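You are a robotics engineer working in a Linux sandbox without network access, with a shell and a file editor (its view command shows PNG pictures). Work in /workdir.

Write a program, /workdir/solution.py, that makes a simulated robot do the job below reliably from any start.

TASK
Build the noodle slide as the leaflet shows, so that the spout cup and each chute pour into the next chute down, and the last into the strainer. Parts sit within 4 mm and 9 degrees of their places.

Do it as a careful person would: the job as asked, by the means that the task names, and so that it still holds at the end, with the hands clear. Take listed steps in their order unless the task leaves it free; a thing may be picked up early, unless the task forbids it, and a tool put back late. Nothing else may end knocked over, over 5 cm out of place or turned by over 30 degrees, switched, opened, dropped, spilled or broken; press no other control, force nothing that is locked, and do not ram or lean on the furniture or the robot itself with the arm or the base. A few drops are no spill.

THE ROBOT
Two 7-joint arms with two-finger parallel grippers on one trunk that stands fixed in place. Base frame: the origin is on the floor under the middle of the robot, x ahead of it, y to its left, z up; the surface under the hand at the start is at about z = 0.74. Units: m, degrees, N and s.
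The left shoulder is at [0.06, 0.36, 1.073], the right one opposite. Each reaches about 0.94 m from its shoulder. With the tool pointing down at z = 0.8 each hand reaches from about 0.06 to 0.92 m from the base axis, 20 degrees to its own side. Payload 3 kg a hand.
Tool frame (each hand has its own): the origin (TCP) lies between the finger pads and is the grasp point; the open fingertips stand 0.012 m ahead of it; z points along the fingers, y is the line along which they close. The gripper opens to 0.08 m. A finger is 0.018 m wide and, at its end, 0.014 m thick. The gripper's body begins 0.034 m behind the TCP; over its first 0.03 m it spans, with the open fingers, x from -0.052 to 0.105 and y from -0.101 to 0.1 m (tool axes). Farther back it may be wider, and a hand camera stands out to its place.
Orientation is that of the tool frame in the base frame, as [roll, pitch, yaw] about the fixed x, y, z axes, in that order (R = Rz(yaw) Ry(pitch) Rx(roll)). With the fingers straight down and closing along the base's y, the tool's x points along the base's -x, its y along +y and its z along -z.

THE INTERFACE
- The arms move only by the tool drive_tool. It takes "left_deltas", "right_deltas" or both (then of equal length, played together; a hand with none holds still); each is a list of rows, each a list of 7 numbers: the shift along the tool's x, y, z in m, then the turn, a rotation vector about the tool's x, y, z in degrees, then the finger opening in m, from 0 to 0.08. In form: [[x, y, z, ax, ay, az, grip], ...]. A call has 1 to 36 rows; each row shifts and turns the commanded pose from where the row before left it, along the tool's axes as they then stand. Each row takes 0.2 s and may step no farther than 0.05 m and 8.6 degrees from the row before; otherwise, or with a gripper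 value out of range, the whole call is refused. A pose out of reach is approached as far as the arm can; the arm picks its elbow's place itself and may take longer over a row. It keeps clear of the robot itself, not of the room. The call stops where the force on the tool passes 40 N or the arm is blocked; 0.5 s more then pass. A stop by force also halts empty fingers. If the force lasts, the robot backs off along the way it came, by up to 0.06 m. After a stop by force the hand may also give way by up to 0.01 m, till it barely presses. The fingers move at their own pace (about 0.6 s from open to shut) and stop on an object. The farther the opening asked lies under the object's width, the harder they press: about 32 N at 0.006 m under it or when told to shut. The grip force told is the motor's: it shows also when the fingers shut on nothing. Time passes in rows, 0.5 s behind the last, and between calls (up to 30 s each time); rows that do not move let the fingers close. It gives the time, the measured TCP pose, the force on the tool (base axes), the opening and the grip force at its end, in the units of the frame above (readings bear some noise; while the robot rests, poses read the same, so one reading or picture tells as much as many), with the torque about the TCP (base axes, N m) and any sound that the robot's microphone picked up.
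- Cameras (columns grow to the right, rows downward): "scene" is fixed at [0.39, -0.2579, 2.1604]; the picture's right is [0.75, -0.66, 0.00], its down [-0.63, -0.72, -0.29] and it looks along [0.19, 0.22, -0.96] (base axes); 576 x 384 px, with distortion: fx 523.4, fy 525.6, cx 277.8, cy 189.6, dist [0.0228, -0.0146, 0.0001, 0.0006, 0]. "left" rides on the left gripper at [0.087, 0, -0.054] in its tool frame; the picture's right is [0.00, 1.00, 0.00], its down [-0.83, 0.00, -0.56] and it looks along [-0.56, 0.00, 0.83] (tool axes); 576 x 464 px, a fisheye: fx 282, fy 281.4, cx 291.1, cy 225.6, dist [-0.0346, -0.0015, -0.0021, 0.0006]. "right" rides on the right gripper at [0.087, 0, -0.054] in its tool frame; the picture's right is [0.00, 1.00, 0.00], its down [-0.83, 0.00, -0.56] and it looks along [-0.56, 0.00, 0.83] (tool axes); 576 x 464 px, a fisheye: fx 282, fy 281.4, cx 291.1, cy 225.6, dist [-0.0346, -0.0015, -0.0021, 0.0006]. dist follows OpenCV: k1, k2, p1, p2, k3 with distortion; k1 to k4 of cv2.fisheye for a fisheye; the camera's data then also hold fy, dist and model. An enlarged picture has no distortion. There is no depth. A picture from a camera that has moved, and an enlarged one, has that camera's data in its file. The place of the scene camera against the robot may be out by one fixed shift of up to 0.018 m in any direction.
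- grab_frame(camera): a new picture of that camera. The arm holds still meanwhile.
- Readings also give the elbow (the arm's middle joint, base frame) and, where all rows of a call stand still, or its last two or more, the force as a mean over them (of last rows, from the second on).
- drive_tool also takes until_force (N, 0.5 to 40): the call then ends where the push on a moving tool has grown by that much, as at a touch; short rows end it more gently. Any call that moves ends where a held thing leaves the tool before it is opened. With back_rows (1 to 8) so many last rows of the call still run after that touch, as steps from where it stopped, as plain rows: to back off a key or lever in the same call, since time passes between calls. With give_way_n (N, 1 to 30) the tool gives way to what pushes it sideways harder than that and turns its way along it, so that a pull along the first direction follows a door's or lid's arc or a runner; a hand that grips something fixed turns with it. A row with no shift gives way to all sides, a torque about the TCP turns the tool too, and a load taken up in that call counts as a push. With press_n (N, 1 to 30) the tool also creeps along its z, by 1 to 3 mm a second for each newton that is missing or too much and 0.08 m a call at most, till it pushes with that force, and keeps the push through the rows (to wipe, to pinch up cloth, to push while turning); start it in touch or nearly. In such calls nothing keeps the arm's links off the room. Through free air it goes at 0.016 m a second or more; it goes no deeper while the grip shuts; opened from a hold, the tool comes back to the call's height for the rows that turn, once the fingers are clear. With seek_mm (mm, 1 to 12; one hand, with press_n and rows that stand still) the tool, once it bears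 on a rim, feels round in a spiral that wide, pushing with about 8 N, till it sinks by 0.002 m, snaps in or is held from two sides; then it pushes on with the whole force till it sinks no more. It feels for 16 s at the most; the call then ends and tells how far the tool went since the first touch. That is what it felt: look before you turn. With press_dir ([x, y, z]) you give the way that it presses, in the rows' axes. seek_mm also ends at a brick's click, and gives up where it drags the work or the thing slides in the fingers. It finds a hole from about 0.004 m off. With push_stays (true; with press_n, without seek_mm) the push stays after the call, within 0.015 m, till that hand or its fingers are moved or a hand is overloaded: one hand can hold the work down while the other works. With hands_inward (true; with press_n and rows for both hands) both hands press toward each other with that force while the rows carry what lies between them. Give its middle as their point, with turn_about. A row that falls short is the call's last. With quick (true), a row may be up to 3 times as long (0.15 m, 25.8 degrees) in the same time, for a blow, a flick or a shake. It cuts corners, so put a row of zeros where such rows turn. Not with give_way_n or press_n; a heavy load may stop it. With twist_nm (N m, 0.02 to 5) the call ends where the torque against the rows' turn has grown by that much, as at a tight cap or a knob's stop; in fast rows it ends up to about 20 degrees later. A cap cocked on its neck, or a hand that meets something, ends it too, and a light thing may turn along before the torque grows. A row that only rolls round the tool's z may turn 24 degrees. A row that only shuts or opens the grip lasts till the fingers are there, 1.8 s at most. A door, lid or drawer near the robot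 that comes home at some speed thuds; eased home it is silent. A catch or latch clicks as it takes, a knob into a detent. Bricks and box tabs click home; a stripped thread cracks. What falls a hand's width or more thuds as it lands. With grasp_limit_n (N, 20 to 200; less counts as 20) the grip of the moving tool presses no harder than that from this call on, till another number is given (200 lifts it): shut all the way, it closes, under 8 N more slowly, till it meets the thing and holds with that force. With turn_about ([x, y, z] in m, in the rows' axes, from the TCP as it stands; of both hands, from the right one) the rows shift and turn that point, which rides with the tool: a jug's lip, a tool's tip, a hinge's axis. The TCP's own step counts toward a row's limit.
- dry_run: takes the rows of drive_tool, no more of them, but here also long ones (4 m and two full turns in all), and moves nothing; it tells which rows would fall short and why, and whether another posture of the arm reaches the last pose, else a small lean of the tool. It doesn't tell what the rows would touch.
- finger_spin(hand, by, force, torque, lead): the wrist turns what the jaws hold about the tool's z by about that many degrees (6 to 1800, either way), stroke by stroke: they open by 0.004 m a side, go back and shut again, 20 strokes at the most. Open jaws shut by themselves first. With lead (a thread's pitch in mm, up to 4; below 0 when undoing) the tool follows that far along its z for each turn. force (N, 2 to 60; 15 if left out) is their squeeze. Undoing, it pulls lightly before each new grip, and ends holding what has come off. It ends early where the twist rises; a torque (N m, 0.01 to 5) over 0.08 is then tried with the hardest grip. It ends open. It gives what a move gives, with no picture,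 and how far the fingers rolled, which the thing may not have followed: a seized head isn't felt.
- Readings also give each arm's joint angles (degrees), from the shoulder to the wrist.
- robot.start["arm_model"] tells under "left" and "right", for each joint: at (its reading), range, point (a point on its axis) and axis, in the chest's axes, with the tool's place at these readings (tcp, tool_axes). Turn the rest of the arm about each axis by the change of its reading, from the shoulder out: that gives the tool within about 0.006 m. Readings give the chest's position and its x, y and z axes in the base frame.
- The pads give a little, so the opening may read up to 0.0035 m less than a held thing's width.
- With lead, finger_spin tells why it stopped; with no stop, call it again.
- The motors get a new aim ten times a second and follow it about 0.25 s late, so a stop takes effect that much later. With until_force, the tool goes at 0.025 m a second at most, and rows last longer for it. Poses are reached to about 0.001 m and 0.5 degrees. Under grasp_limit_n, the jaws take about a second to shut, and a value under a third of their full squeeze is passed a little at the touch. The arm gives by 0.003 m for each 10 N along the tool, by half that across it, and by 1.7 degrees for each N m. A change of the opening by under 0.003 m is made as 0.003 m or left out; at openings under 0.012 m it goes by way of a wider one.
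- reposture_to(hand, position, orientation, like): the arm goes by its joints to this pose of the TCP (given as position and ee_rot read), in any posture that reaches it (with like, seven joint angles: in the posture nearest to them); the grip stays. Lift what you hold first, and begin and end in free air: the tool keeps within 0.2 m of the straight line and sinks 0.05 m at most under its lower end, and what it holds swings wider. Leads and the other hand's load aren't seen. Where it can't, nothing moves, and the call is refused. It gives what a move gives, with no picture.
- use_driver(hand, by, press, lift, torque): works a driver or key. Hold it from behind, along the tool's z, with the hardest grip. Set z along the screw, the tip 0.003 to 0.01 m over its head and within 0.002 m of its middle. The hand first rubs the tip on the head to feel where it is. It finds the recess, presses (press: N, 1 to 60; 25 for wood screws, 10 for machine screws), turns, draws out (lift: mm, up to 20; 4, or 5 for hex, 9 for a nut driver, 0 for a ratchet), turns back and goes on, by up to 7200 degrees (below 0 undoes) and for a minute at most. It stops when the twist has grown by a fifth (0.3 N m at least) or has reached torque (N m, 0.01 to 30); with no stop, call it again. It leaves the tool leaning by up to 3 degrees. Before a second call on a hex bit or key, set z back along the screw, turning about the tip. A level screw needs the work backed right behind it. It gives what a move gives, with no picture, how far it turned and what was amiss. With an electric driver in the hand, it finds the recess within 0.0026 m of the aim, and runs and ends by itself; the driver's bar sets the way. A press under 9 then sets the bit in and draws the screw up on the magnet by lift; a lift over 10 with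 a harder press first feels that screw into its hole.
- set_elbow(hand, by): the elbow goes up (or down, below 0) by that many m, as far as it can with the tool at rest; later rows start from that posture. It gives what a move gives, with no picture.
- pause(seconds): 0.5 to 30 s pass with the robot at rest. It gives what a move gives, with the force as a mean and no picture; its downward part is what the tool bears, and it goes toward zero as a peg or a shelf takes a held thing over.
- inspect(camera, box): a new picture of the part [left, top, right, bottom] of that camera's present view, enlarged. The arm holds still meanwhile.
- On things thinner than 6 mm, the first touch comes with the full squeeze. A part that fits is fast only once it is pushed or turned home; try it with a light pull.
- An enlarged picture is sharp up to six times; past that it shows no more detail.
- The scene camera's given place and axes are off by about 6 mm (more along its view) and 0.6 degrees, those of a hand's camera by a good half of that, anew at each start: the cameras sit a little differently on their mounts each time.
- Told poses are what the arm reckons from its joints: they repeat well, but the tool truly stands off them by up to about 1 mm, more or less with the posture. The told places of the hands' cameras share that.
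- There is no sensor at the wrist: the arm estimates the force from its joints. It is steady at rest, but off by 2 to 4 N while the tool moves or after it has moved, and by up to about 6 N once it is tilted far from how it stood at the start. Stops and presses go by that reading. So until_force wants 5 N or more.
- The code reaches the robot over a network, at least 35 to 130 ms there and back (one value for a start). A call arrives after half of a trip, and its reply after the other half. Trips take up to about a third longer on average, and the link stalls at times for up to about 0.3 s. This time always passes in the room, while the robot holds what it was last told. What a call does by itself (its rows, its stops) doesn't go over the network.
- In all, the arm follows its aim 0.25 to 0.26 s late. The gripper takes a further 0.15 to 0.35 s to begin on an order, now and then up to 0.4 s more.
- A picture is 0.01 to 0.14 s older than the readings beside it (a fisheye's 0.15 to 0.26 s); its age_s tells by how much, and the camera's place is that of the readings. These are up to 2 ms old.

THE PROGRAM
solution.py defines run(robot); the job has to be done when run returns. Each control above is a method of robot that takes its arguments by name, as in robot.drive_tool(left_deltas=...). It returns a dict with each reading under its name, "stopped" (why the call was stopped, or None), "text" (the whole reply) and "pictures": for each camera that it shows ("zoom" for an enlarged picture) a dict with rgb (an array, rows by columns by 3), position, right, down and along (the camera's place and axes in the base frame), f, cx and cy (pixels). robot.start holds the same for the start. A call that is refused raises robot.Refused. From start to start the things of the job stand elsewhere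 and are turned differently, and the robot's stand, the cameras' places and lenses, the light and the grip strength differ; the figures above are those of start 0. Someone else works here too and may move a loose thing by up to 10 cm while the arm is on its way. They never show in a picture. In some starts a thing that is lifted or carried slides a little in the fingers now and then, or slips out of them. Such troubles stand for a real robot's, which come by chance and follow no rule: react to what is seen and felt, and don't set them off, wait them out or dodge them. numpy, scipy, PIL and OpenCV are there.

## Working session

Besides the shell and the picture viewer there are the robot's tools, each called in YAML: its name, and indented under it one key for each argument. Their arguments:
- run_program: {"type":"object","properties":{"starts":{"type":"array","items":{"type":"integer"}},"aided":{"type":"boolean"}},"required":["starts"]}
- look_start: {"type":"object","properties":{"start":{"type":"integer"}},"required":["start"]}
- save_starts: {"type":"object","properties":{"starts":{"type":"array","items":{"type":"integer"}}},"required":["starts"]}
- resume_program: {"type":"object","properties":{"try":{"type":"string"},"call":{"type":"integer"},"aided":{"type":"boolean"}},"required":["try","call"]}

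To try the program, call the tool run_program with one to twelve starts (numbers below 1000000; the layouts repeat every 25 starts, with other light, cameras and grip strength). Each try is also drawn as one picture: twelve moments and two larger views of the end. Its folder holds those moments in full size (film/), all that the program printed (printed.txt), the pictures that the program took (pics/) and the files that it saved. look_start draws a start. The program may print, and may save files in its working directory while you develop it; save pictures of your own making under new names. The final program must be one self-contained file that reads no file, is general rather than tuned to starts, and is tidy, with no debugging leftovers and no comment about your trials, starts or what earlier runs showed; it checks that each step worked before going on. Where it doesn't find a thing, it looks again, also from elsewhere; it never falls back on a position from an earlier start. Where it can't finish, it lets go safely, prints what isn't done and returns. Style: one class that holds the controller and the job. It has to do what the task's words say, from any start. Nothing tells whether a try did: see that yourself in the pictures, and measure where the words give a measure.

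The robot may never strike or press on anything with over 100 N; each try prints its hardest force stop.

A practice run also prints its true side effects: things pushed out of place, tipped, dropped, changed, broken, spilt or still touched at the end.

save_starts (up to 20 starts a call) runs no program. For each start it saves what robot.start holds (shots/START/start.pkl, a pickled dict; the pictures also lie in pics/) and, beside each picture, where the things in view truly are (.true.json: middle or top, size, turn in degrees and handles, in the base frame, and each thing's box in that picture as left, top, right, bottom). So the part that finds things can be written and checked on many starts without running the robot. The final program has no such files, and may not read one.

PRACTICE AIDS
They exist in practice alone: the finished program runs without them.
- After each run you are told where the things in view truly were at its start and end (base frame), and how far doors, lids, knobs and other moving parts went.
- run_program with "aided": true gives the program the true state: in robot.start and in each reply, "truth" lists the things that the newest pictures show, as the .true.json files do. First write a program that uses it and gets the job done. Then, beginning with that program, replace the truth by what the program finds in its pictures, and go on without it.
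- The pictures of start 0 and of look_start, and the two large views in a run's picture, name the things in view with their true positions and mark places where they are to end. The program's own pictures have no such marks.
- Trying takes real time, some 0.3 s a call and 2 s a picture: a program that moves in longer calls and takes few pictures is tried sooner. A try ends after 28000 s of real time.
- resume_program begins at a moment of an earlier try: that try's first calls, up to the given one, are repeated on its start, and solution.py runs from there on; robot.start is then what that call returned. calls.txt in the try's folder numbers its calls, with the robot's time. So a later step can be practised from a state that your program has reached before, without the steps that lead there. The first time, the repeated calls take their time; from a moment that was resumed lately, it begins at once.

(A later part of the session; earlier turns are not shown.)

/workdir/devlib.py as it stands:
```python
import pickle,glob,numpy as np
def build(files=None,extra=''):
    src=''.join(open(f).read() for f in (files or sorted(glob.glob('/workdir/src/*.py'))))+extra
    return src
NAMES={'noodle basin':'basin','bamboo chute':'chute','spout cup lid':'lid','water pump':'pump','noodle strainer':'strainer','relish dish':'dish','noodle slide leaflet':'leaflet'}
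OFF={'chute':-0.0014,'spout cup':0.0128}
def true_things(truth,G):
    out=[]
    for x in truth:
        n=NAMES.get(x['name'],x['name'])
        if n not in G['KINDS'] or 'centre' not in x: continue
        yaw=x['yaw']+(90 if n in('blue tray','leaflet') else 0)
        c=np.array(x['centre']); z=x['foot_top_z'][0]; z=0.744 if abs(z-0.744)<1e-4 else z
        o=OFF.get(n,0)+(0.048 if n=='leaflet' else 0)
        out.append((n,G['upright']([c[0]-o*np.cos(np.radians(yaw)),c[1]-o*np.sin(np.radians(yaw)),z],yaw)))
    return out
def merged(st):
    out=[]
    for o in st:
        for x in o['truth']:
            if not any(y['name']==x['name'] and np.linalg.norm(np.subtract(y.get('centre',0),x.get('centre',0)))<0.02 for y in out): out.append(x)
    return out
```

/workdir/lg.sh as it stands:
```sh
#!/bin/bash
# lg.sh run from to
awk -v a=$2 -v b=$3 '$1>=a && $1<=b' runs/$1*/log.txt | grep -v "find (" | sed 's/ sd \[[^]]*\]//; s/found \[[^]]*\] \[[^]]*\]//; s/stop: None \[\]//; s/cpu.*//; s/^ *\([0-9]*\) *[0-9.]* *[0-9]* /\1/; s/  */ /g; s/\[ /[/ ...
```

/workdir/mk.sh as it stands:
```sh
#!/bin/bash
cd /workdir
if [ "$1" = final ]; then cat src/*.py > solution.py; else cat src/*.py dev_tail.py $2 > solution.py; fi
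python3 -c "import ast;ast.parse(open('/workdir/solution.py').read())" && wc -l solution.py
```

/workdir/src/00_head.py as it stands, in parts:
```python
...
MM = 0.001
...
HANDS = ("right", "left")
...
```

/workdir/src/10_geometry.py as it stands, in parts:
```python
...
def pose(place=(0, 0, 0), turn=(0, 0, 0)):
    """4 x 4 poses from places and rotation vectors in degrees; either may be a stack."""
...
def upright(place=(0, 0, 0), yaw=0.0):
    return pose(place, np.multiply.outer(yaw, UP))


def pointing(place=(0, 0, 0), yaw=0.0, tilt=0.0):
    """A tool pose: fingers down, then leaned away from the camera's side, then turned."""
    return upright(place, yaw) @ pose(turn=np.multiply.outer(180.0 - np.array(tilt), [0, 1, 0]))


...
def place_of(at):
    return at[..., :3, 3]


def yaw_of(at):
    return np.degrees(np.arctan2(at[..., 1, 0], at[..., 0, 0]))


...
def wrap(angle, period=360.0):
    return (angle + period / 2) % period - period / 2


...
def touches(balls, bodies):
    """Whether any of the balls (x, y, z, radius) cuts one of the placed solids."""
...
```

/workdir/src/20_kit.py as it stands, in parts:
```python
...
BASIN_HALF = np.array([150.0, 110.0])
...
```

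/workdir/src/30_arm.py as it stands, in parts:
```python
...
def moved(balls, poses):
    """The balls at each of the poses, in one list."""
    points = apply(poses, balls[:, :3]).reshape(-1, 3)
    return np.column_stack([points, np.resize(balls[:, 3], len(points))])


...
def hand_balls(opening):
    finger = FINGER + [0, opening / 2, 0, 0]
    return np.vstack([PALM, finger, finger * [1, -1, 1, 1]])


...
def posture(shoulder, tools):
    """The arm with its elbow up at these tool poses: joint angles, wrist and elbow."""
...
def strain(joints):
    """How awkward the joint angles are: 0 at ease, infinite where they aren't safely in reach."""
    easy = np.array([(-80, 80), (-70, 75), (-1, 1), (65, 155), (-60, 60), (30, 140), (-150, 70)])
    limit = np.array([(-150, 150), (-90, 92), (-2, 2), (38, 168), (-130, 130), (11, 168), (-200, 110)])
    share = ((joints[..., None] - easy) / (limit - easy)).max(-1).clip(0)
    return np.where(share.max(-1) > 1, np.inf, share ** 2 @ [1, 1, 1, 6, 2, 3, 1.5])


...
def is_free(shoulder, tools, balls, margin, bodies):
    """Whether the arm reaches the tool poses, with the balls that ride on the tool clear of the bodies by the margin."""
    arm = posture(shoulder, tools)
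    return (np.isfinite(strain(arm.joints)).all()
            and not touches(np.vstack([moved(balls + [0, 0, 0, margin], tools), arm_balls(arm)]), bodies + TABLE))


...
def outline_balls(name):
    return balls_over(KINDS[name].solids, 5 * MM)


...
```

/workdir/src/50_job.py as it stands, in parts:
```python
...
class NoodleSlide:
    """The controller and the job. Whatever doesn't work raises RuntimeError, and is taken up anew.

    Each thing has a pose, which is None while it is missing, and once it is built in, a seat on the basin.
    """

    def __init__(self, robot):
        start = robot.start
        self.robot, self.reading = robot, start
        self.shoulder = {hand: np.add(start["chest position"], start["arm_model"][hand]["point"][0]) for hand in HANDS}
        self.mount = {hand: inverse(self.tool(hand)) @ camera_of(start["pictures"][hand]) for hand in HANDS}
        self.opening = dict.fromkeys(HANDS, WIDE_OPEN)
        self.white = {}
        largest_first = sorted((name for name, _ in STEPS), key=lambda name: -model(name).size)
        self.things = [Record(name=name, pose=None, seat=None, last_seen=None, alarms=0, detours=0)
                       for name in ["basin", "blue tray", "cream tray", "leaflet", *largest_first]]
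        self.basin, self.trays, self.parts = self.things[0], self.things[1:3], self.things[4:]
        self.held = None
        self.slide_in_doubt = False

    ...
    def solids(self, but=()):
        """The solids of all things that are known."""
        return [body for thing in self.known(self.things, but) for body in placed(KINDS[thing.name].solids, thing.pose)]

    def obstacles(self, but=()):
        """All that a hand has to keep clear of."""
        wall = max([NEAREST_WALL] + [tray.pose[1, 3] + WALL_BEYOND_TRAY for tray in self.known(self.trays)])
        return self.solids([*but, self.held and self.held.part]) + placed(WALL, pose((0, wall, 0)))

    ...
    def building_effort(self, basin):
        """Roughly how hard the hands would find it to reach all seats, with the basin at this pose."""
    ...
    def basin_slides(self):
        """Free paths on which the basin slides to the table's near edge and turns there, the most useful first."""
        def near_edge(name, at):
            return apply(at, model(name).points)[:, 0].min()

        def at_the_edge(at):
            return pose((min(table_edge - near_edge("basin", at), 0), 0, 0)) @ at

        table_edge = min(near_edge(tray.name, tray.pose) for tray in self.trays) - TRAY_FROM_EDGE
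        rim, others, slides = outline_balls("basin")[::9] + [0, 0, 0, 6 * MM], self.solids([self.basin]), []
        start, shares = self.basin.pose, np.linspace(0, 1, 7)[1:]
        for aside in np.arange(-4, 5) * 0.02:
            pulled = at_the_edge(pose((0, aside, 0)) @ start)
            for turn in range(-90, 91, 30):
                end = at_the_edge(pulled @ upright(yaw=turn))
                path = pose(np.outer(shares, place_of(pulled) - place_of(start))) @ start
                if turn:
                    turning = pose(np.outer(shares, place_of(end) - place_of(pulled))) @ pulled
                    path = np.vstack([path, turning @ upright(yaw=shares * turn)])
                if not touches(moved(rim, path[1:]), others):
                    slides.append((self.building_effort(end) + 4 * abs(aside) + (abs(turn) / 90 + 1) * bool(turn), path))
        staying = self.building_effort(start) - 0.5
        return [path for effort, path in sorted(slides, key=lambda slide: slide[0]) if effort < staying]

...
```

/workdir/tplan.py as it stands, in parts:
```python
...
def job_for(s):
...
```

```bash
cd /workdir && python3 - <<'E'
def rep(a,b):
    global s
    assert s.count(a)==1,a
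    s=s.replace(a,b)
p='src/50_job.py'; s=open(p).read()
rep('''        rim, others, slides = outline_balls("basin")[::9] + [0, 0, 0, 6 * MM], self.solids([self.basin]), []
        start, shares = self.basin.pose, np.linspace(0, 1, 7)[1:]
        for aside in np.arange(-4, 5) * 0.02:
            pulled = at_the_edge(pose((0, aside, 0)) @ start)
            for turn in range(-90, 91, 30):
                end = at_the_edge(pulled @ upright(yaw=turn))
                path = pose(np.outer(shares, place_of(pulled) - place_of(start))) @ start
                if turn:
                    turning = pose(np.outer(shares, place_of(end) - place_of(pulled))) @ pulled
                    path = np.vstack([path, turning @ upright(yaw=shares * turn)])
                if not touches(moved(rim, path[1:]), others):
                    slides.append((self.building_effort(end) + 4 * abs(aside) + (abs(turn) / 90 + 1) * bool(turn), path))
        staying = self.building_effort(start) - 0.5
''','''        rim, slides = outline_balls("basin")[::9] + [0, 0, 0, 6 * MM], []
        for aside in np.arange(-4, 5) * 0.02:
            pull = slide(self.basin.pose, pose((0, aside, 0)) @ self.basin.pose, 0)
            if touches(moved(rim, pull), self.solids([self.basin, self.leaflet])):
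                continue
            slides.append((self.building_effort(pull[-1]) + 4 * abs(aside), pull[1::2]))
            for turn in (-90, -60, -30, 30, 60, 90):
                swing = slide(pull[-1], pull[-1], turn)
                if not touches(moved(rim, swing), self.solids([self.basin])):
                    effort = self.building_effort(swing[-1]) + 4 * abs(aside) + 1 + abs(turn) / 90
                    slides.append((effort, np.vstack([pull[1::2], swing])))
        staying = self.building_effort(self.basin.pose) - 0.5
''')
rep('''        def at_the_edge(at):
            return pose((min(table_edge - near_edge("basin", at), 0), 0, 0)) @ at
''','''        def slide(start, aside, turn):
            pull = max(near_edge("basin", start @ upright(yaw=turn)) - table_edge, 0)
            shares = np.linspace(0, 1, 9)[1:]
            return pose(np.outer(shares, (-pull, aside, 0))) @ start @ upright(yaw=shares * turn)
''')
rep("slide(self.basin.pose, pose((0, aside, 0)) @ self.basin.pose, 0)","slide(self.basin.pose, aside, 0)")
rep("slide(pull[-1], pull[-1], turn)","slide(pull[-1], 0, turn)")
rep("pull[1::2]))\n            for","pull[-1:]))\n            for")
rep("np.vstack([pull[1::2], swing])","np.vstack([pull[-1:], swing])")
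rep("key=lambda slide: slide[0])","key=lambda each: each[0])")
rep("self.basin, self.trays, self.parts = self.things[0], self.things[1:3], self.things[4:]","self.basin, self.leaflet = self.things[0], self.things[3]\n        self.trays, self.parts = self.things[1:3], self.things[4:]")
open(p,'w').write(s)
E
./mk.sh; (python3 tplan.py 3 10 22 > r1.txt 2>&1 &) ; python3 tplan.py 6 18 24 11 > r2.txt 2>&1; sleep 5; cat r1.txt r2.txt | sort -n
```

```text
1661 solution.py
3 right shift [-0.09  0.04] turn 30 t3: t8
6 right shift [-0.07 -0.04] turn 90 t4: pump*:r-50/11.9 short pil:l-30/2.8B chute:l-30/3.9@15 chute:l10/5.7@-45 spout cup*:r-40/8.1 t15
10 left shift [-0.07  0.02] turn 0 t2: pump*:r-40/12.7 tallest p*:l0/5.2 t14
11 left shift [-0.1  0. ] turn 0 t0: pump:r-40/5.4 chute*:l-10/5.5 spout cup*:r-50/8.2 t11
18 right shift [-0.07 -0.04] turn -30 t2: tallest p*:l0/5.5 spout cup:r-50/8.6 t23
22 left shift [-0.13  0.  ] turn 0 t0: chute:r-10/3.0@-45 t6
24 right shift [-0.15  0.  ] turn 0 t0: t6
```

```bash
cd /workdir && cat > t19.py <<'E'
from tplan import *
for s in map(int,sys.argv[1:]):
    j=job_for(s); print(s,[(t.name,np.round(place_of(t.pose)[:2],2),round(yaw_of(t.pose))) for t in j.things[:4]])
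    square = upright(yaw=wrap(yaw_of(j.basin.pose), 90) - yaw_of(j.basin.pose))
    grips = square @ pointing((1.5 * MM - BASIN_HALF @ abs(square[:2, 0]) * MM, 0, 28 * MM), np.array([-90, 90]))
    for path in j.basin_slides()[:7]:
        tools = np.vstack([[j.basin.pose], path])[:, None] @ grips
        e=np.array([strain(posture(j.shoulder[hand], tools).joints).max(0) for hand in HANDS])
        print('  ',place_of(path[-1])[:2],'turn %.0f'%wrap(yaw_of(path[-1])-yaw_of(j.basin.pose)),'%.1f'%j.building_effort(path[-1]),e.ravel(),[is_free(j.shoulder[h],tools[:,w],hand_balls(.022),.003,j.obstacles([j.basin])) for h in HANDS for w in (0,1)])
E
python3 t19.py 6 10 18
```

```text
6 [('basin', array([ 0.79, -0.02]), -167), ('blue tray', array([ 0.74, -0.38]), 0), ('cream tray', array([0.71, 0.29]), 0), ('leaflet', array([ 0.98, -0.02]), 0)]
   [ 0.72 -0.06] turn -90 0.9 [ inf 0.03 0.    inf] [np.False_, False, False, np.False_]
   [ 0.72 -0.06] turn 90 3.8 [1.11 0.56  inf  inf] [True, True, np.False_, np.False_]
   [ 0.75 -0.1 ] turn -30 7.1 [ inf 0.08 0.    inf] [np.False_, True, True, np.False_]
   [ 0.72 -0.06] turn 60 7.0 [1.11 0.04  inf  inf] [True, True, np.False_, np.False_]
   [ 0.75 -0.08] turn -30 8.0 [ inf 0.04 0.    inf] [np.False_, True, True, np.False_]
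   [ 0.75 -0.06] turn -30 8.2 [ inf 0.01 0.    inf] [np.False_, True, True, np.False_]
   [ 0.75 -0.04] turn -30 8.5 [inf  0.  0. inf] [np.False_, True, True, np.False_]
10 [('basin', array([ 0.8 , -0.13]), 178), ('blue tray', array([ 0.74, -0.44]), 0), ('cream tray', array([0.71, 0.21]), 1), ('leaflet', array([ 0.97, -0.13]), 0)]
   [ 0.69 -0.13] turn -90 3.5 [ inf 0.23 0.01  inf] [np.False_, False, False, np.False_]
   [ 0.73 -0.11] turn 0 6.7 [ inf 0.16 0.01  inf] [np.False_, True, True, np.False_]
   [ 0.73 -0.09] turn 0 7.0 [ inf 0.09 0.01  inf] [np.False_, True, True, np.False_]
   [ 0.73 -0.13] turn 0 7.2 [ inf 0.23 0.01  inf] [np.False_, True, True, np.False_]
   [ 0.73 -0.13] turn -60 5.6 [ inf 0.23 0.01  inf] [np.False_, False, False, np.False_]
   [ 0.73 -0.13] turn -30 5.9 [ inf 0.23 0.01  inf] [np.False_, True, True, np.False_]
   [ 0.69 -0.13] turn 90 5.4 [ inf 0.48  inf  inf] [np.False_, True, np.False_, np.False_]
18 [('basin', array([0.8 , 0.02]), 167), ('blue tray', array([ 0.74, -0.32]), 0), ('cream tray', array([0.7 , 0.34]), -1), ('leaflet', array([1.  , 0.02]), 0)]
   [ 0.71 -0.01] turn -60 0.2 [ inf 0.79 0.   1.49] [np.False_, False, False, False]
   [ 0.73 -0.01] turn -30 1.6 [ inf 0.   0.   1.49] [np.False_, True, True, True]
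   [0.73 0.01] turn -30 1.8 [ inf 0.   0.   1.38] [np.False_, True, True, True]
   [ 0.73 -0.01] turn 0 5.4 [ inf 0.   0.   1.49] [np.False_, True, True, True]
   [ 0.73 -0.03] turn 0 6.0 [inf  0.  0. inf] [np.False_, True, True, np.False_]
   [ 0.7  -0.01] turn 90 4.5 [ inf 0.04  inf  inf] [np.False_, True, np.False_, np.False_]
   [ 0.73 -0.06] turn 0 6.7 [inf  0.  0. inf] [np.False_, True, True, np.False_]
```

```bash
cd /workdir && sed -i 's/\* MM, 0, 28 \* MM), np.array(\[-90, 90\]))/* MM, 0, 33 * MM), np.array([-90, 90]))/' src/50_job.py t19.py && ./mk.sh && python3 t19.py 6 10 18 | grep -A1 basin; (python3 tplan.py 10 > r1.txt 2>&1 &) ; python3 tplan.py 6 18 > r2.txt 2>&1; cat r1.txt r2.txt | sort -n
```

```text
1661 solution.py
6 [('basin', array([ 0.79, -0.02]), -167), ('blue tray', array([ 0.74, -0.38]), 0), ('cream tray', array([0.71, 0.29]), 0), ('leaflet', array([ 0.98, -0.02]), 0)]
   [ 0.72 -0.06] turn -90 0.9 [ inf 0.02 0.    inf] [np.False_, True, True, np.False_]
--
10 [('basin', array([ 0.8 , -0.13]), 178), ('blue tray', array([ 0.74, -0.44]), 0), ('cream tray', array([0.71, 0.21]), 1), ('leaflet', array([ 0.97, -0.13]), 0)]
   [ 0.69 -0.13] turn -90 3.5 [ inf 0.19 0.01  inf] [np.False_, True, True, np.False_]
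--
18 [('basin', array([0.8 , 0.02]), 167), ('blue tray', array([ 0.74, -0.32]), 0), ('cream tray', array([0.7 , 0.34]), -1), ('leaflet', array([1.  , 0.02]), 0)]
   [ 0.71 -0.01] turn -60 0.2 [ inf 0.72 0.   1.49] [np.False_, True, True, True]
6 left shift [-0.07 -0.04] turn -90 t3: pump:r40/11.3N spout cup:r-50/4.6 t11
10 left shift [-0.11  0.  ] turn -90 t3: pump:r-40/6.9 t11
18 left shift [-0.09 -0.04] turn -60 t2: spout cup:r-50/6.4 t8
```

run_program:
  starts: [6,10,11,3,12,7,18,21]
  aided: true

```text
start 6: the program ran to its end; ended at 129 s after 33 calls; force stops 0; side effects: none; picture: runs/021_start6/film.png
truly, at the start (base frame, m): noodle basin middle [0.791, -0.022, 0.756], turned -167.0 degrees; shortest pillar middle [0.793, 0.407, 0.769], turned 0.0 degrees; short pillar middle [0.737, 0.407, 0.793], turned 0.0 degrees; tall pillar middle [0.681, 0.407, 0.818], turned 0.0 degrees; tallest pillar middle [0.625, 0.407, 0.836], turned 0.0 degrees; bamboo chute middle [0.708, 0.186, 0.77], turned 0.0 degrees; bamboo chute middle [0.707, 0.262, 0.77], turned 0.0 degrees; bamboo chute middle [0.707, 0.338, 0.77], turned 0.0 degrees; spout cup middle [0.934, -0.348, 0.771], turned 84.0 degrees; spout cup lid middle [0.73, -0.44, 0.756], turned -179.0 degrees; water pump middle [0.939, -0.443, 0.768], turned 55.0 degrees; noodle strainer middle [0.762, -0.36, 0.764], turned -98.0 degrees; relish dish middle [0.646, -0.307, 0.757], turned 10.0 degrees; relish dish middle [0.607, -0.447, 0.757], turned -59.0 degrees; cream tray middle [0.709, 0.292, 0.747], turned 0.0 degrees; tea towel middle [0.946, 0.333, 0.757], its own corners [[0.984, 0.461, 0.741], [0.956, 0.367, 0.741], [0.836, 0.24, 0.741], [1.049, 0.277, 0.741]], 30%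 lying open
truly, at the end (base frame, m): noodle basin middle [0.707, -0.061, 0.756], turned 103.0 degrees; shortest pillar middle [0.793, 0.407, 0.769], turned 0.0 degrees; short pillar middle [0.737, 0.407, 0.793], turned 0.0 degrees; tall pillar middle [0.681, 0.407, 0.818], turned 0.0 degrees; tallest pillar middle [0.625, 0.407, 0.836], turned 0.0 degrees; bamboo chute middle [0.708, 0.186, 0.77], turned 0.0 degrees; bamboo chute middle [0.707, 0.262, 0.77], turned 0.0 degrees; bamboo chute middle [0.707, 0.338, 0.77], turned 0.0 degrees; spout cup middle [0.934, -0.348, 0.771], turned 84.0 degrees; spout cup lid middle [0.73, -0.44, 0.756], turned -179.0 degrees; water pump middle [0.939, -0.443, 0.768], turned 55.0 degrees; noodle strainer middle [0.762, -0.36, 0.764], turned -98.0 degrees; relish dish middle [0.646, -0.307, 0.757], turned 10.0 degrees; relish dish middle [0.607, -0.447, 0.757], turned -59.0 degrees
Trouble: there is no way to bring the pump to its seat.
Trouble: there is no way to bring the pump to its seat.
Trouble: there is no way to bring the pump to its seat.
Trouble: there is no way to bring the pump to its seat.
Trouble: there is no way to bring the pump to its seat.
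Trouble: there is no way to bring the pump to its seat.
Trouble: there is no way to bring the pump to its seat.
Trouble: there is no way to bring the pump to its seat.
Trouble: there is no way to bring the pump to its seat.
Trouble: there is no way to bring the pump to its seat.
Trouble: there is no way to bring the pump to its seat.
Trouble: there is no way to bring the pump to its seat.
Trouble: there is no way to bring the pump to its seat.
Trouble: there is no way to bring the pump to its seat.
Trouble: there is no way to bring the pump to its seat.
Trouble: there is no way to bring the pump to its seat.
Trouble: there is no way to bring the pump to its seat.
Trouble: there is no way to bring the pump to its seat.
Trouble: there is no way to bring the pump to its seat.
Trouble: there is no way to bring the pump to its seat.
Not done: pump, strainer, dish, dish, shortest pillar, chute, short pillar, chute, tall pillar, chute, tallest pillar, spout cup, lid
VERDICT ['pump 346mm 42/0', 'strainer 258mm 0/0', 'dish 215mm 0/0']

start 10: the program ran to its end; ended at 135 s after 39 calls; force stops 0; side effects: none; picture: runs/021_start10/film.png
truly, at the start (base frame, m): noodle basin middle [0.796, -0.132, 0.756], turned 178.0 degrees; shortest pillar middle [0.789, 0.33, 0.769], turned 1.0 degrees; short pillar middle [0.733, 0.329, 0.793], turned 1.0 degrees; tall pillar middle [0.677, 0.328, 0.818], turned 1.0 degrees; tallest pillar middle [0.621, 0.328, 0.836], turned 1.0 degrees; bamboo chute middle [0.706, 0.108, 0.77], turned 1.0 degrees; bamboo chute middle [0.705, 0.184, 0.77], turned 1.0 degrees; bamboo chute middle [0.704, 0.26, 0.77], turned 1.0 degrees; spout cup middle [0.85, -0.424, 0.775], turned 142.0 degrees; spout cup lid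 middle [0.728, -0.463, 0.756], turned 164.0 degrees; water pump middle [0.934, -0.513, 0.768], turned -4.0 degrees; noodle strainer middle [0.729, -0.368, 0.764], turned -101.0 degrees; relish dish middle [0.618, -0.395, 0.757], turned -170.0 degrees; relish dish middle [0.657, -0.476, 0.757], turned 76.0 degrees; cream tray middle [0.706, 0.214, 0.747], turned 1.0 degrees
truly, at the end (base frame, m): noodle basin middle [0.716, -0.094, 0.756], turned 178.0 degrees; shortest pillar middle [0.789, 0.33, 0.769], turned 1.0 degrees; short pillar middle [0.733, 0.329, 0.793], turned 1.0 degrees; tall pillar middle [0.677, 0.328, 0.818], turned 1.0 degrees; tallest pillar middle [0.621, 0.328, 0.836], turned 1.0 degrees; bamboo chute middle [0.706, 0.108, 0.77], turned 1.0 degrees; bamboo chute middle [0.705, 0.184, 0.77], turned 1.0 degrees; bamboo chute middle [0.704, 0.26, 0.77], turned 1.0 degrees; spout cup middle [0.85, -0.424, 0.775], turned 142.0 degrees; spout cup lid middle [0.728, -0.463, 0.756], turned 164.0 degrees; water pump middle [0.996, -0.482, 0.768], turned -5.0 degrees; noodle strainer middle [0.729, -0.368, 0.764], turned -101.0 degrees; relish dish middle [0.618, -0.395, 0.757], turned -170.0 degrees; relish dish middle [0.657, -0.476, 0.757], turned 76.0 degrees
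Trouble: the pump isn't where it was.
Trouble: there is no way to bring the pump to its seat.
Trouble: there is no way to bring the pump to its seat.
Trouble: there is no way to bring the pump to its seat.
Trouble: there is no way to bring the pump to its seat.
Trouble: there is no way to bring the pump to its seat.
Trouble: there is no way to bring the pump to its seat.
Trouble: there is no way to bring the pump to its seat.
Trouble: there is no way to bring the pump to its seat.
Trouble: there is no way to bring the pump to its seat.
Trouble: there is no way to bring the pump to its seat.
Trouble: there is no way to bring the pump to its seat.
Trouble: there is no way to bring the pump to its seat.
Trouble: there is no way to bring the pump to its seat.
Trouble: there is no way to bring the pump to its seat.
Trouble: there is no way to bring the pump to its seat.
Trouble: there is no way to bring the pump to its seat.
Trouble: there is no way to bring the pump to its seat.
Trouble: there is no way to bring the pump to its seat.
Trouble: there is no way to bring the pump to its seat.
Not done: pump, strainer, dish, dish, shortest pillar, chute, short pillar, chute, tall pillar, chute, tallest pillar, spout cup, lid
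VERDICT ['pump 417mm -3/0', 'strainer 339mm 0/0', 'dish 319mm 0/0']

start 11: the program ran to its end; ended at 760 s after 346 calls; force stops 0; side effects: none; picture: runs/021_start11/film.png
truly, at the start (base frame, m): noodle basin middle [0.785, -0.08, 0.756], turned -90.0 degrees; shortest pillar middle [0.798, 0.36, 0.769], turned -3.0 degrees; short pillar middle [0.742, 0.363, 0.793], turned -3.0 degrees; tall pillar middle [0.686, 0.366, 0.818], turned -3.0 degrees; tallest pillar middle [0.63, 0.37, 0.836], turned -3.0 degrees; bamboo chute middle [0.665, 0.147, 0.77], turned -5.0 degrees; bamboo chute middle [0.704, 0.22, 0.77], turned -3.0 degrees; bamboo chute middle [0.708, 0.296, 0.77], turned -3.0 degrees; spout cup middle [0.932, -0.296, 0.771], turned 64.0 degrees; spout cup lid middle [0.74, -0.425, 0.756], turned 180.0 degrees; water pump middle [0.923, -0.463, 0.768], turned 128.0 degrees; noodle strainer middle [0.761, -0.313, 0.764], turned 35.0 degrees; relish dish middle [0.652, -0.356, 0.757], turned 52.0 degrees; relish dish middle [0.636, -0.453, 0.757], turned -117.0 degrees; cream tray middle [0.707, 0.25, 0.747], turned -3.0 degrees; blue tray middle [0.745, -0.37, 0.747], turned -90.0 degrees
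truly, at the end (base frame, m): noodle basin middle [0.681, -0.08, 0.756], turned -90.0 degrees; shortest pillar middle [0.607, -0.118, 0.777], turned -90.0 degrees; short pillar middle [0.689, -0.171, 0.801], turned 180.0 degrees; tall pillar middle [0.748, -0.085, 0.826], turned 180.0 degrees; tallest pillar middle [0.747, 0.025, 0.844], turned -179.0 degrees; bamboo chute middle [0.691, -0.171, 0.862], turned -178.0 degrees; bamboo chute middle [0.607, -0.119, 0.813], turned 90.0 degrees; bamboo chute middle [0.747, -0.084, 0.911], turned -90.0 degrees; spout cup middle [0.643, 0.173, 0.775], turned 38.0 degrees; spout cup lid middle [0.777, -0.402, 0.756], turned -132.0 degrees; water pump middle [0.685, 0.03, 0.779], turned 179.0 degrees; noodle strainer middle [0.618, -0.023, 0.766], turned 45.0 degrees; relish dish middle [0.693, -0.042, 0.777], turned -19.0 degrees; relish dish middle [0.676, -0.107, 0.777], turned 18.0 degrees
Trouble: the right hand didn't get its grip.
Trouble: the dish isn't where it was.
Trouble: the spout cup doesn't sit right.
Trouble: the chute isn't where it was.
Trouble: the chute doesn't sit right.
Trouble: the chute doesn't sit right.
Trouble: the chute doesn't sit right.
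Trouble: the dish doesn't sit right.
Trouble: the dish doesn't sit right.
Trouble: the tall pillar doesn't sit right.
Trouble: the tallest pillar doesn't sit right.
Trouble: the short pillar doesn't sit right.
Trouble: the pump doesn't sit right.
Trouble: the shortest pillar doesn't sit right.
Trouble: the strainer doesn't sit right.
Trouble: the right hand fell short.
Trouble: the right hand fell short.
Trouble: the right hand fell short.
Trouble: the right hand fell short.
Trouble: the right hand fell short.
Not done: pump, strainer, dish, dish, shortest pillar, chute, short pillar, chute, tall pillar, chute, tallest pillar, spout cup, lid
VERDICT ['spout cup 222mm 128/0', 'lid 488mm 0/0']

start 3: the program ran to its end; ended at 259 s after 142 calls; force stops 0; side effects: none; picture: runs/021_start3/film.png
truly, at the start (base frame, m): noodle basin middle [0.827, -0.001, 0.756], turned -10.0 degrees; shortest pillar middle [0.789, 0.465, 0.769], turned 0.0 degrees; short pillar middle [0.733, 0.465, 0.793], turned 0.0 degrees; tall pillar middle [0.677, 0.465, 0.818], turned 0.0 degrees; tallest pillar middle [0.621, 0.465, 0.836], turned 0.0 degrees; bamboo chute middle [0.703, 0.244, 0.77], turned 0.0 degrees; bamboo chute middle [0.703, 0.32, 0.77], turned 0.0 degrees; bamboo chute middle [0.703, 0.396, 0.77], turned 0.0 degrees; spout cup middle [0.853, -0.244, 0.775], turned 54.0 degrees; spout cup lid middle [0.736, -0.323, 0.756], turned 177.0 degrees; water pump middle [0.811, -0.351, 0.771], turned 150.0 degrees; noodle strainer middle [0.745, -0.246, 0.764], turned 79.0 degrees; relish dish middle [0.654, -0.237, 0.757], turned 122.0 degrees; relish dish middle [0.655, -0.313, 0.757], turned 107.0 degrees; cream tray middle [0.705,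 0.35, 0.747], turned 0.0 degrees; blue tray middle [0.744, -0.268, 0.747], turned -93.0 degrees
truly, at the end (base frame, m): noodle basin middle [0.74, 0.037, 0.756], turned 20.0 degrees; shortest pillar middle [0.801, -0.021, 0.777], turned -70.0 degrees; short pillar middle [0.733, 0.465, 0.793], turned 0.0 degrees; tall pillar middle [0.677, 0.465, 0.818], turned 0.0 degrees; tallest pillar middle [0.621, 0.465, 0.836], turned 0.0 degrees; bamboo chute middle [0.703, 0.244, 0.77], turned 0.0 degrees; bamboo chute middle [0.702, 0.309, 0.77], turned 8.0 degrees; bamboo chute middle [0.703, 0.396, 0.77], turned 0.0 degrees; spout cup middle [0.853, -0.244, 0.775], turned 54.0 degrees; spout cup lid middle [0.737, -0.323, 0.756], turned 177.0 degrees; water pump middle [0.636, 0.003, 0.78], turned -161.0 degrees; noodle strainer middle [0.708, -0.043, 0.766], turned 107.0 degrees; relish dish middle [0.7, 0.035, 0.778], turned 3.0 degrees; relish dish middle [0.766, 0.042, 0.777], turned -74.0 degrees
Trouble: the chute slipped out of the fingers.
Trouble: the right hand fell short.
Trouble: the right hand fell short.
Trouble: the right hand fell short.
Trouble: the right hand fell short.
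Trouble: the right hand fell short.
Trouble: the right hand fell short.
Trouble: the right hand fell short.
Trouble: the right hand fell short.
Trouble: the right hand fell short.
Trouble: the right hand fell short.
Trouble: the right hand fell short.
Trouble: the right hand fell short.
Trouble: the right hand fell short.
Trouble: the right hand fell short.
Trouble: the right hand fell short.
Trouble: the right hand fell short.
Trouble: the right hand fell short.
Trouble: the right hand fell short.
Trouble: the right hand fell short.
Not done: chute, short pillar, chute, tall pillar, chute, tallest pillar, spout cup, lid
VERDICT ['chute 285mm 160/0', 'short pillar 400mm -20/0', 'chute 225mm 70/0']

start 12: the program ran to its end; ended at 459 s after 213 calls; force stops 0; side effects: none; picture: runs/021_start12/film.png
truly, at the start (base frame, m): noodle basin middle [0.752, 0.082, 0.756], turned -94.0 degrees; shortest pillar middle [0.728, 0.536, 0.769], turned 3.0 degrees; short pillar middle [0.672, 0.533, 0.793], turned 3.0 degrees; tall pillar middle [0.616, 0.53, 0.818], turned 3.0 degrees; tallest pillar middle [0.56, 0.526, 0.836], turned 3.0 degrees; bamboo chute middle [0.655, 0.311, 0.77], turned 3.0 degrees; bamboo chute middle [0.651, 0.387, 0.77], turned 3.0 degrees; bamboo chute middle [0.646, 0.462, 0.77], turned 3.0 degrees; spout cup middle [0.804, -0.179, 0.775], turned 58.0 degrees; spout cup lid middle [0.699, -0.293, 0.756], turned -176.0 degrees; water pump middle [0.796, -0.275, 0.771], turned 85.0 degrees; noodle strainer middle [0.675, -0.16, 0.764], turned -12.0 degrees; relish dish middle [0.597, -0.2, 0.757], turned -176.0 degrees; relish dish middle [0.602, -0.311, 0.757], turned -139.0 degrees; blue tray middle [0.7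, -0.238, 0.747], turned -86.0 degrees; cream tray middle [0.651, 0.417, 0.747], turned 3.0 degrees
truly, at the end (base frame, m): noodle basin middle [0.633, 0.043, 0.756], turned -94.0 degrees; shortest pillar middle [0.555, 0.01, 0.777], turned -94.0 degrees; short pillar middle [0.635, -0.047, 0.801], turned -94.0 degrees; tall pillar middle [0.698, 0.033, 0.826], turned -94.0 degrees; tallest pillar middle [0.707, 0.143, 0.844], turned -94.0 degrees; bamboo chute middle [0.555, 0.009, 0.813], turned 86.0 degrees; bamboo chute middle [0.636, -0.047, 0.862], turned 176.0 degrees; bamboo chute middle [0.698, 0.034, 0.911], turned -94.0 degrees; spout cup middle [0.706, 0.13, 0.953], turned -92.0 degrees; spout cup lid middle [0.706, 0.143, 0.989], turned -84.0 degrees; water pump middle [0.645, 0.153, 0.779], turned -2.0 degrees; noodle strainer middle [0.573, 0.106, 0.766], turned -21.0 degrees; relish dish middle [0.628, 0.018, 0.777], turned -54.0 degrees; relish dish middle [0.648, 0.08, 0.777], turned -143.0 degrees; cream tray middle [0.651, 0.417, 0.747], turned 3.0 degrees
Trouble: the strainer isn't where it was.
Trouble: the grip has to be planned anew.
Trouble: the grip has to be planned anew.
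The noodle slide is built.
VERDICT ok

start 7: the program ran to its end; ended at 588 s after 283 calls; force stops 0; side effects: none; picture: runs/021_start7/film.png
truly, at the start (base frame, m): noodle basin middle [0.753, 0.07, 0.756], turned -87.0 degrees; shortest pillar middle [0.739, 0.515, 0.769], turned 0.0 degrees; short pillar middle [0.683, 0.515, 0.793], turned 0.0 degrees; tall pillar middle [0.627, 0.515, 0.818], turned 0.0 degrees; tallest pillar middle [0.571, 0.515, 0.836], turned 0.0 degrees; bamboo chute middle [0.653, 0.294, 0.77], turned 0.0 degrees; bamboo chute middle [0.653, 0.37, 0.77], turned 0.0 degrees; bamboo chute middle [0.653, 0.446, 0.77], turned 0.0 degrees; spout cup middle [0.886, -0.209, 0.771], turned 69.0 degrees; spout cup lid middle [0.69, -0.275, 0.756], turned -180.0 degrees; water pump middle [0.761, -0.189, 0.771], turned -180.0 degrees; noodle strainer middle [0.682, -0.195, 0.764], turned -106.0 degrees; relish dish middle [0.573, -0.177, 0.757], turned -24.0 degrees; relish dish middle [0.593, -0.244, 0.757], turned -93.0 degrees; cream tray middle [0.655, 0.4, 0.747], turned 0.0 degrees; blue tray middle [0.695, -0.22, 0.747], turned -90.0 degrees
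truly, at the end (base frame, m): noodle basin middle [0.642, 0.069, 0.756], turned -87.0 degrees; shortest pillar middle [0.57, 0.028, 0.777], turned -87.0 degrees; short pillar middle [0.655, -0.02, 0.801], turned -87.0 degrees; tall pillar middle [0.708, 0.068, 0.826], turned -87.0 degrees; tallest pillar middle [0.703, 0.178, 0.844], turned 3.0 degrees; bamboo chute middle [0.57, 0.026, 0.813], turned 93.0 degrees; bamboo chute middle [0.657, -0.02, 0.862], turned -177.0 degrees; bamboo chute middle [0.709, 0.07, 0.911], turned -87.0 degrees; spout cup middle [0.703, 0.166, 0.953], turned -88.0 degrees; spout cup lid middle [0.703, 0.179, 0.989], turned 114.0 degrees; water pump middle [0.64, 0.18, 0.779], turned -177.0 degrees; noodle strainer middle [0.575, 0.124, 0.766], turned 167.0 degrees; relish dish middle [0.653, 0.108, 0.777], turned -75.0 degrees; relish dish middle [0.64, 0.044, 0.777], turned -153.0 degrees; cream tray middle [0.655, 0.4, 0.747], turned 0.0 degrees
Trouble: the grip has to be planned anew.
Trouble: the grip has to be planned anew.
Trouble: the grip has to be planned anew.
Trouble: the lid doesn't sit right.
Trouble: the spout cup doesn't sit right.
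Trouble: the tallest pillar doesn't sit right.
The noodle slide is built.
VERDICT ok

start 18: the program ran to its end; ended at 417 s after 193 calls; force stops 0; side effects: none; picture: runs/021_start18/film.png
truly, at the start (base frame, m): noodle basin middle [0.805, 0.025, 0.756], turned 167.0 degrees; shortest pillar middle [0.784, 0.456, 0.769], turned -1.0 degrees; short pillar middle [0.728, 0.457, 0.793], turned -1.0 degrees; tall pillar middle [0.672, 0.458, 0.818], turned -1.0 degrees; tallest pillar middle [0.616, 0.459, 0.836], turned -1.0 degrees; bamboo chute middle [0.694, 0.237, 0.77], turned -1.0 degrees; bamboo chute middle [0.695, 0.313, 0.77], turned -1.0 degrees; bamboo chute middle [0.697, 0.389, 0.77], turned -1.0 degrees; spout cup middle [0.94, -0.25, 0.771], turned 113.0 degrees; spout cup lid middle [0.762, -0.376, 0.756], turned 30.0 degrees; water pump middle [0.814, -0.267, 0.771], turned 70.0 degrees; noodle strainer middle [0.74, -0.275, 0.764], turned 180.0 degrees; relish dish middle [0.62, -0.246, 0.757], turned -58.0 degrees; relish dish middle [0.664, -0.394, 0.757], turned 49.0 degrees; cream tray middle [0.698, 0.343, 0.747], turned -1.0 degrees; blue tray middle [0.745, -0.32, 0.747], turned -90.0 degrees
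truly, at the end (base frame, m): noodle basin middle [0.71, -0.014, 0.756], turned 107.0 degrees; shortest pillar middle [0.771, 0.045, 0.777], turned -163.0 degrees; short pillar middle [0.675, 0.069, 0.801], turned -163.0 degrees; tall pillar middle [0.646, -0.029, 0.826], turned -163.0 degrees; tallest pillar middle [0.679, -0.134, 0.844], turned 109.0 degrees; bamboo chute middle [0.674, 0.068, 0.862], turned 17.0 degrees; bamboo chute middle [0.771, 0.047, 0.813], turned -73.0 degrees; bamboo chute middle [0.646, -0.031, 0.911], turned 108.0 degrees; spout cup middle [0.675, -0.122, 0.953], turned 109.0 degrees; spout cup lid middle [0.679, -0.134, 0.989], turned -128.0 degrees; water pump middle [0.74, -0.121, 0.779], turned -75.0 degrees; noodle strainer middle [0.79, -0.05, 0.766], turned 70.0 degrees; relish dish middle [0.707, 0.011, 0.777], turned 52.0 degrees; relish dish middle [0.71, -0.054, 0.777], turned -118.0 degrees
The noodle slide is built.
VERDICT ok

start 21: the program ran to its end; ended at 439 s after 207 calls; force stops 0; side effects: none; picture: runs/021_start21/film.png
truly, at the start (base frame, m): noodle basin middle [0.805, 0.024, 0.756], turned -92.0 degrees; shortest pillar middle [0.789, 0.465, 0.769], turned 0.0 degrees; short pillar middle [0.733, 0.465, 0.793], turned 0.0 degrees; tall pillar middle [0.677, 0.465, 0.818], turned 0.0 degrees; tallest pillar middle [0.621, 0.465, 0.836], turned 0.0 degrees; bamboo chute middle [0.703, 0.244, 0.77], turned 0.0 degrees; bamboo chute middle [0.659, 0.324, 0.77], turned 1.0 degrees; bamboo chute middle [0.683, 0.396, 0.77], turned -171.0 degrees; spout cup middle [0.911, -0.198, 0.771], turned 107.0 degrees; spout cup lid middle [0.74, -0.325, 0.756], turned 180.0 degrees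; water pump middle [0.858, -0.352, 0.771], turned 137.0 degrees; noodle strainer middle [0.769, -0.242, 0.764], turned -121.0 degrees; relish dish middle [0.669, -0.183, 0.757], turned 109.0 degrees; relish dish middle [0.645, -0.315, 0.757], turned 180.0 degrees; cream tray middle [0.705, 0.35, 0.747], turned 0.0 degrees; blue tray middle [0.745, -0.27, 0.747], turned -90.0 degrees
truly, at the end (base frame, m): noodle basin middle [0.69, 0.003, 0.756], turned -92.0 degrees; shortest pillar middle [0.614, -0.033, 0.777], turned -92.0 degrees; short pillar middle [0.694, -0.088, 0.801], turned 178.0 degrees; tall pillar middle [0.756, -0.005, 0.826], turned 178.0 degrees; tallest pillar middle [0.76, 0.105, 0.844], turned -93.0 degrees; bamboo chute middle [0.614, -0.035, 0.813], turned 88.0 degrees; bamboo chute middle [0.696, -0.088, 0.862], turned 178.0 degrees; bamboo chute middle [0.755, -0.003, 0.911], turned -92.0 degrees; spout cup middle [0.759, 0.093, 0.953], turned -92.0 degrees; spout cup lid middle [0.759, 0.106, 0.989], turned 85.0 degrees; water pump middle [0.698, 0.112, 0.779], turned 175.0 degrees; noodle strainer middle [0.627, 0.063, 0.766], turned 152.0 degrees; relish dish middle [0.703, 0.04, 0.777], turned 66.0 degrees; relish dish middle [0.684, -0.023, 0.777], turned 95.0 degrees
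The noodle slide is built.
VERDICT ok
```

```bash
cd /workdir && grep -h "!!" runs/021_start10/log.txt runs/021_start12/log.txt runs/021_start7/log.txt runs/021_start18/log.txt runs/021_start21/log.txt| sed 's/  */ /g' | cut -c1-210; echo; ./lg.sh 021_start3 108 126 | grep -v "press_n\|PIC"
```

```text
 23 70.7 166 !!MOVED noodle basin [-80. 38. 0.] to [0.716, -0.094, 0.756] yaw 178.0 178.0 tilt 0 foot 0.74 [('right', [0.4005, -0.3798, 1.0998]), ('left', [0.5673, -0.0888, 0.7733])]
 32 93.4 196 !!MOVED water pump [62. 31. 0.] to [0.996, -0.482, 0.768] yaw -4.0 -5.0 tilt 0 foot 0.74 [('right', [0.9342, -0.5131, 0.8349]), ('left', [0.402, 0.3805, 1.0999])]
 24 76.2 161 !!MOVED noodle basin [-119. -39. 0.] to [0.633, 0.043, 0.756] yaw -94.0 -94.0 tilt 0 foot 0.74 [('right', [0.525, 0.0508, 0.773]), ('left', [0.4, 0.3805, 1.0989])]
 46 118.2 221 !!MOVED noodle strainer [ 15. -72. 0.] to [0.69, -0.232, 0.764] yaw -12.0 -13.0 tilt 0 foot 0.744 [('right', [0.6745, -0.1589, 0.8338]), ('left', [0.3998, 0.3805, 1.099])]
 24 74.6 159 !!MOVED noodle basin [-111. -1. 0.] to [0.642, 0.069, 0.756] yaw -87.0 -87.0 tilt 0 foot 0.74 [('right', [0.535, 0.0626, 0.7731]), ('left', [0.399, 0.3782, 1.101])]
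 179 361.8 643 !!SLID spout cup [1.5 2.4 0.8] tilt 0 z 0.793
 208 424.2 785 !!SLID spout cup lid [ 0.2 -2.8 -1.3] tilt 1 z 1.027
 23 78.2 164 !!MOVED noodle basin [-93. -40. 0.] to [0.711, -0.014, 0.756] yaw 167.0 108.0 tilt 0 foot 0.74 [('right', [0.4004, -0.3805, 1.0996]), ('left', [0.6667, 0.1274, 0.7727])]
 155 339.5 615 !!SLID tallest pillar [4.3 0.4 3.3] tilt 17 z 0.947
 24 72.4 168 !!MOVED noodle basin [-115. -21. 0.] to [0.69, 0.003, 0.756] yaw -92.0 -92.0 tilt 0 foot 0.74 [('right', [0.5826, 0.0066, 0.774]), ('left', [0.4001, 0.3799, 1.0995])]

108 look_for RAISES ('the right hand fell short')
110 look_for RAISES ('the right hand fell short')
112 look_for RAISES ('the right hand fell short')
114 look_for RAISES ('the right hand fell short')
116 look_for RAISES ('the right hand fell short')
118 look_for RAISES ('the right hand fell short')
120 look_for RAISES ('the right hand fell short')
122 look_for RAISES ('the right hand fell short')
124 look_for RAISES ('the right hand fell short')
126 look_for RAISES ('the right hand fell short')
```

```bash
cd /workdir && grep -n "RAISES\|!!\|plan \|====" runs/021_start11/log.txt | sed 's/  */ /g; s/RuntimeError//; s/cpu.*//; s/^[0-9]*: //' | cut -c1-150 | grep -v "====" | awk '$1<275' | head -70
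```

```text
23 69.8 158 !!MOVED noodle basin [-103. 0. 0.] to [0.682, -0.08, 0.756] yaw -90.0 -90.0 tilt 0 foot 0.74 [('right', [0.4011, -0.3811, 1.1003]), ('left
31 86.6 180 plan pump right final=True effort 5.1 tilt -40 open 62/44 along 0 
36 98.0 193 plan pump right final=True effort 2.4 tilt -40 open 62/44 along 0 
49 114.1 219 plan strainer right final=True effort 0.0 tilt 0 open 80/62 along 0 
54 128.2 233 plan strainer right final=True effort 0.0 tilt -0 open 80/62 along 0 
60 135.9 246 plan dish right final=True effort 0.0 tilt 0 open 61/43 along 0 
65 146.6 259 plan dish right final=True effort 0.0 tilt -0 open 61/43 along -0 
71 154.9 273 plan dish right final=True effort 0.0 tilt -10 open 61/43 along 0 
74 163.6 282 !!MOVED relish dish [ 3. 70. 0.] to [0.639, -0.383, 0.757] yaw -117.0 -112.0 tilt 0 foot 0.744 [('right', [0.6353, -0.4532, 0.7709]), ('l
76 167.6 285 fetch RAISES ("the right hand didn't get its grip")
76 167.6 285 plan dish right final=True effort 0.0 tilt -10 open 61/43 along 0 
78 170.8 290 fetch RAISES ("the dish isn't where it was")
82 177.0 299 plan dish right final=True effort 0.0 tilt -10 open 61/43 along 0 
87 188.9 314 plan dish right final=True effort 0.0 tilt -10 open 61/43 along -0 
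93 198.6 333 plan shortest pillar left final=True effort 0.3 tilt -10 open 30/12 along 0 
99 212.2 352 plan shortest pillar left final=True effort 0.0 tilt -10 open 30/12 along -1 
105 222.0 374 plan chute left final=True effort 0.3 tilt 0 open 64/46 along 0 
111 234.5 388 plan chute left final=True effort 0.0 tilt -0 open 64/46 along 0 
117 244.3 405 plan short pillar left final=True effort 0.4 tilt -20 open 30/12 along 0 
122 255.0 421 plan short pillar left final=True effort 0.4 tilt -20 open 30/12 along -0 
128 267.0 445 plan chute right final=True effort 0.1 tilt -10 open 64/46 along 0 
134 287.0 467 plan chute right final=True effort 0.0 tilt -10 open 64/46 along 0 
141 300.4 489 plan tall pillar left final=True effort 0.2 tilt -20 open 30/12 along 0 
147 313.1 502 plan tall pillar left final=True effort 0.1 tilt -20 open 30/12 along 1 
153 325.2 529 plan chute left final=False effort 5.2 tilt -10 open 64/46 along 0 
158 341.0 547 plan chute left final=False effort 5.2 tilt -10 open 64/46 along 0 
163 348.6 558 plan chute right final=True effort 0.1 tilt -10 open 64/46 along 0 
169 365.1 578 plan chute right final=True effort 0.0 tilt -10 open 64/46 along 0 
175 376.0 601 plan tallest pillar left final=True effort 0.1 tilt -10 open 30/12 along 0 
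181 388.7 626 plan tallest pillar left final=True effort 0.0 tilt -10 open 30/12 along 1 
188 401.4 665 plan spout cup right final=False effort 7.8 tilt -40 open 72/54 along 0 
194 422.6 708 plan spout cup right final=False effort 5.4 tilt -40 open 72/54 along 0 
199 433.6 735 plan spout cup left final=True effort 0.0 tilt -10 open 72/54 along 0 
205 450.1 765 plan spout cup left final=True effort 0.0 tilt -10 open 72/54 along 0 
211 462.1 797 plan lid right final=True effort 0.2 tilt -10 open 33/15 along 0 
218 478.4 822 plan lid right final=True effort 0.1 tilt -10 open 33/15 along -0 
221 487.4 846 deliver RAISES ("the spout cup doesn't sit right")
226 499.9 876 plan spout cup left final=True effort 0.0 tilt -10 open 72/54 along 0 
232 515.5 911 plan spout cup left final=True effort 0.0 tilt -10 open 72/54 along -0 
234 517.1 918 deliver RAISES ("the chute isn't where it was")
241 534.4 973 check_slide RAISES ("the chute doesn't sit right")
247 547.9 1018 check_slide RAISES ("the chute doesn't sit right")
253 561.6 1064 check_slide RAISES ("the chute doesn't sit right")
259 575.0 1113 check_slide RAISES ("the dish doesn't sit right")
265 588.6 1163 check_slide RAISES ("the dish doesn't sit right")
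271 602.1 1211 check_slide RAISES ("the tall pillar doesn't sit right")
```

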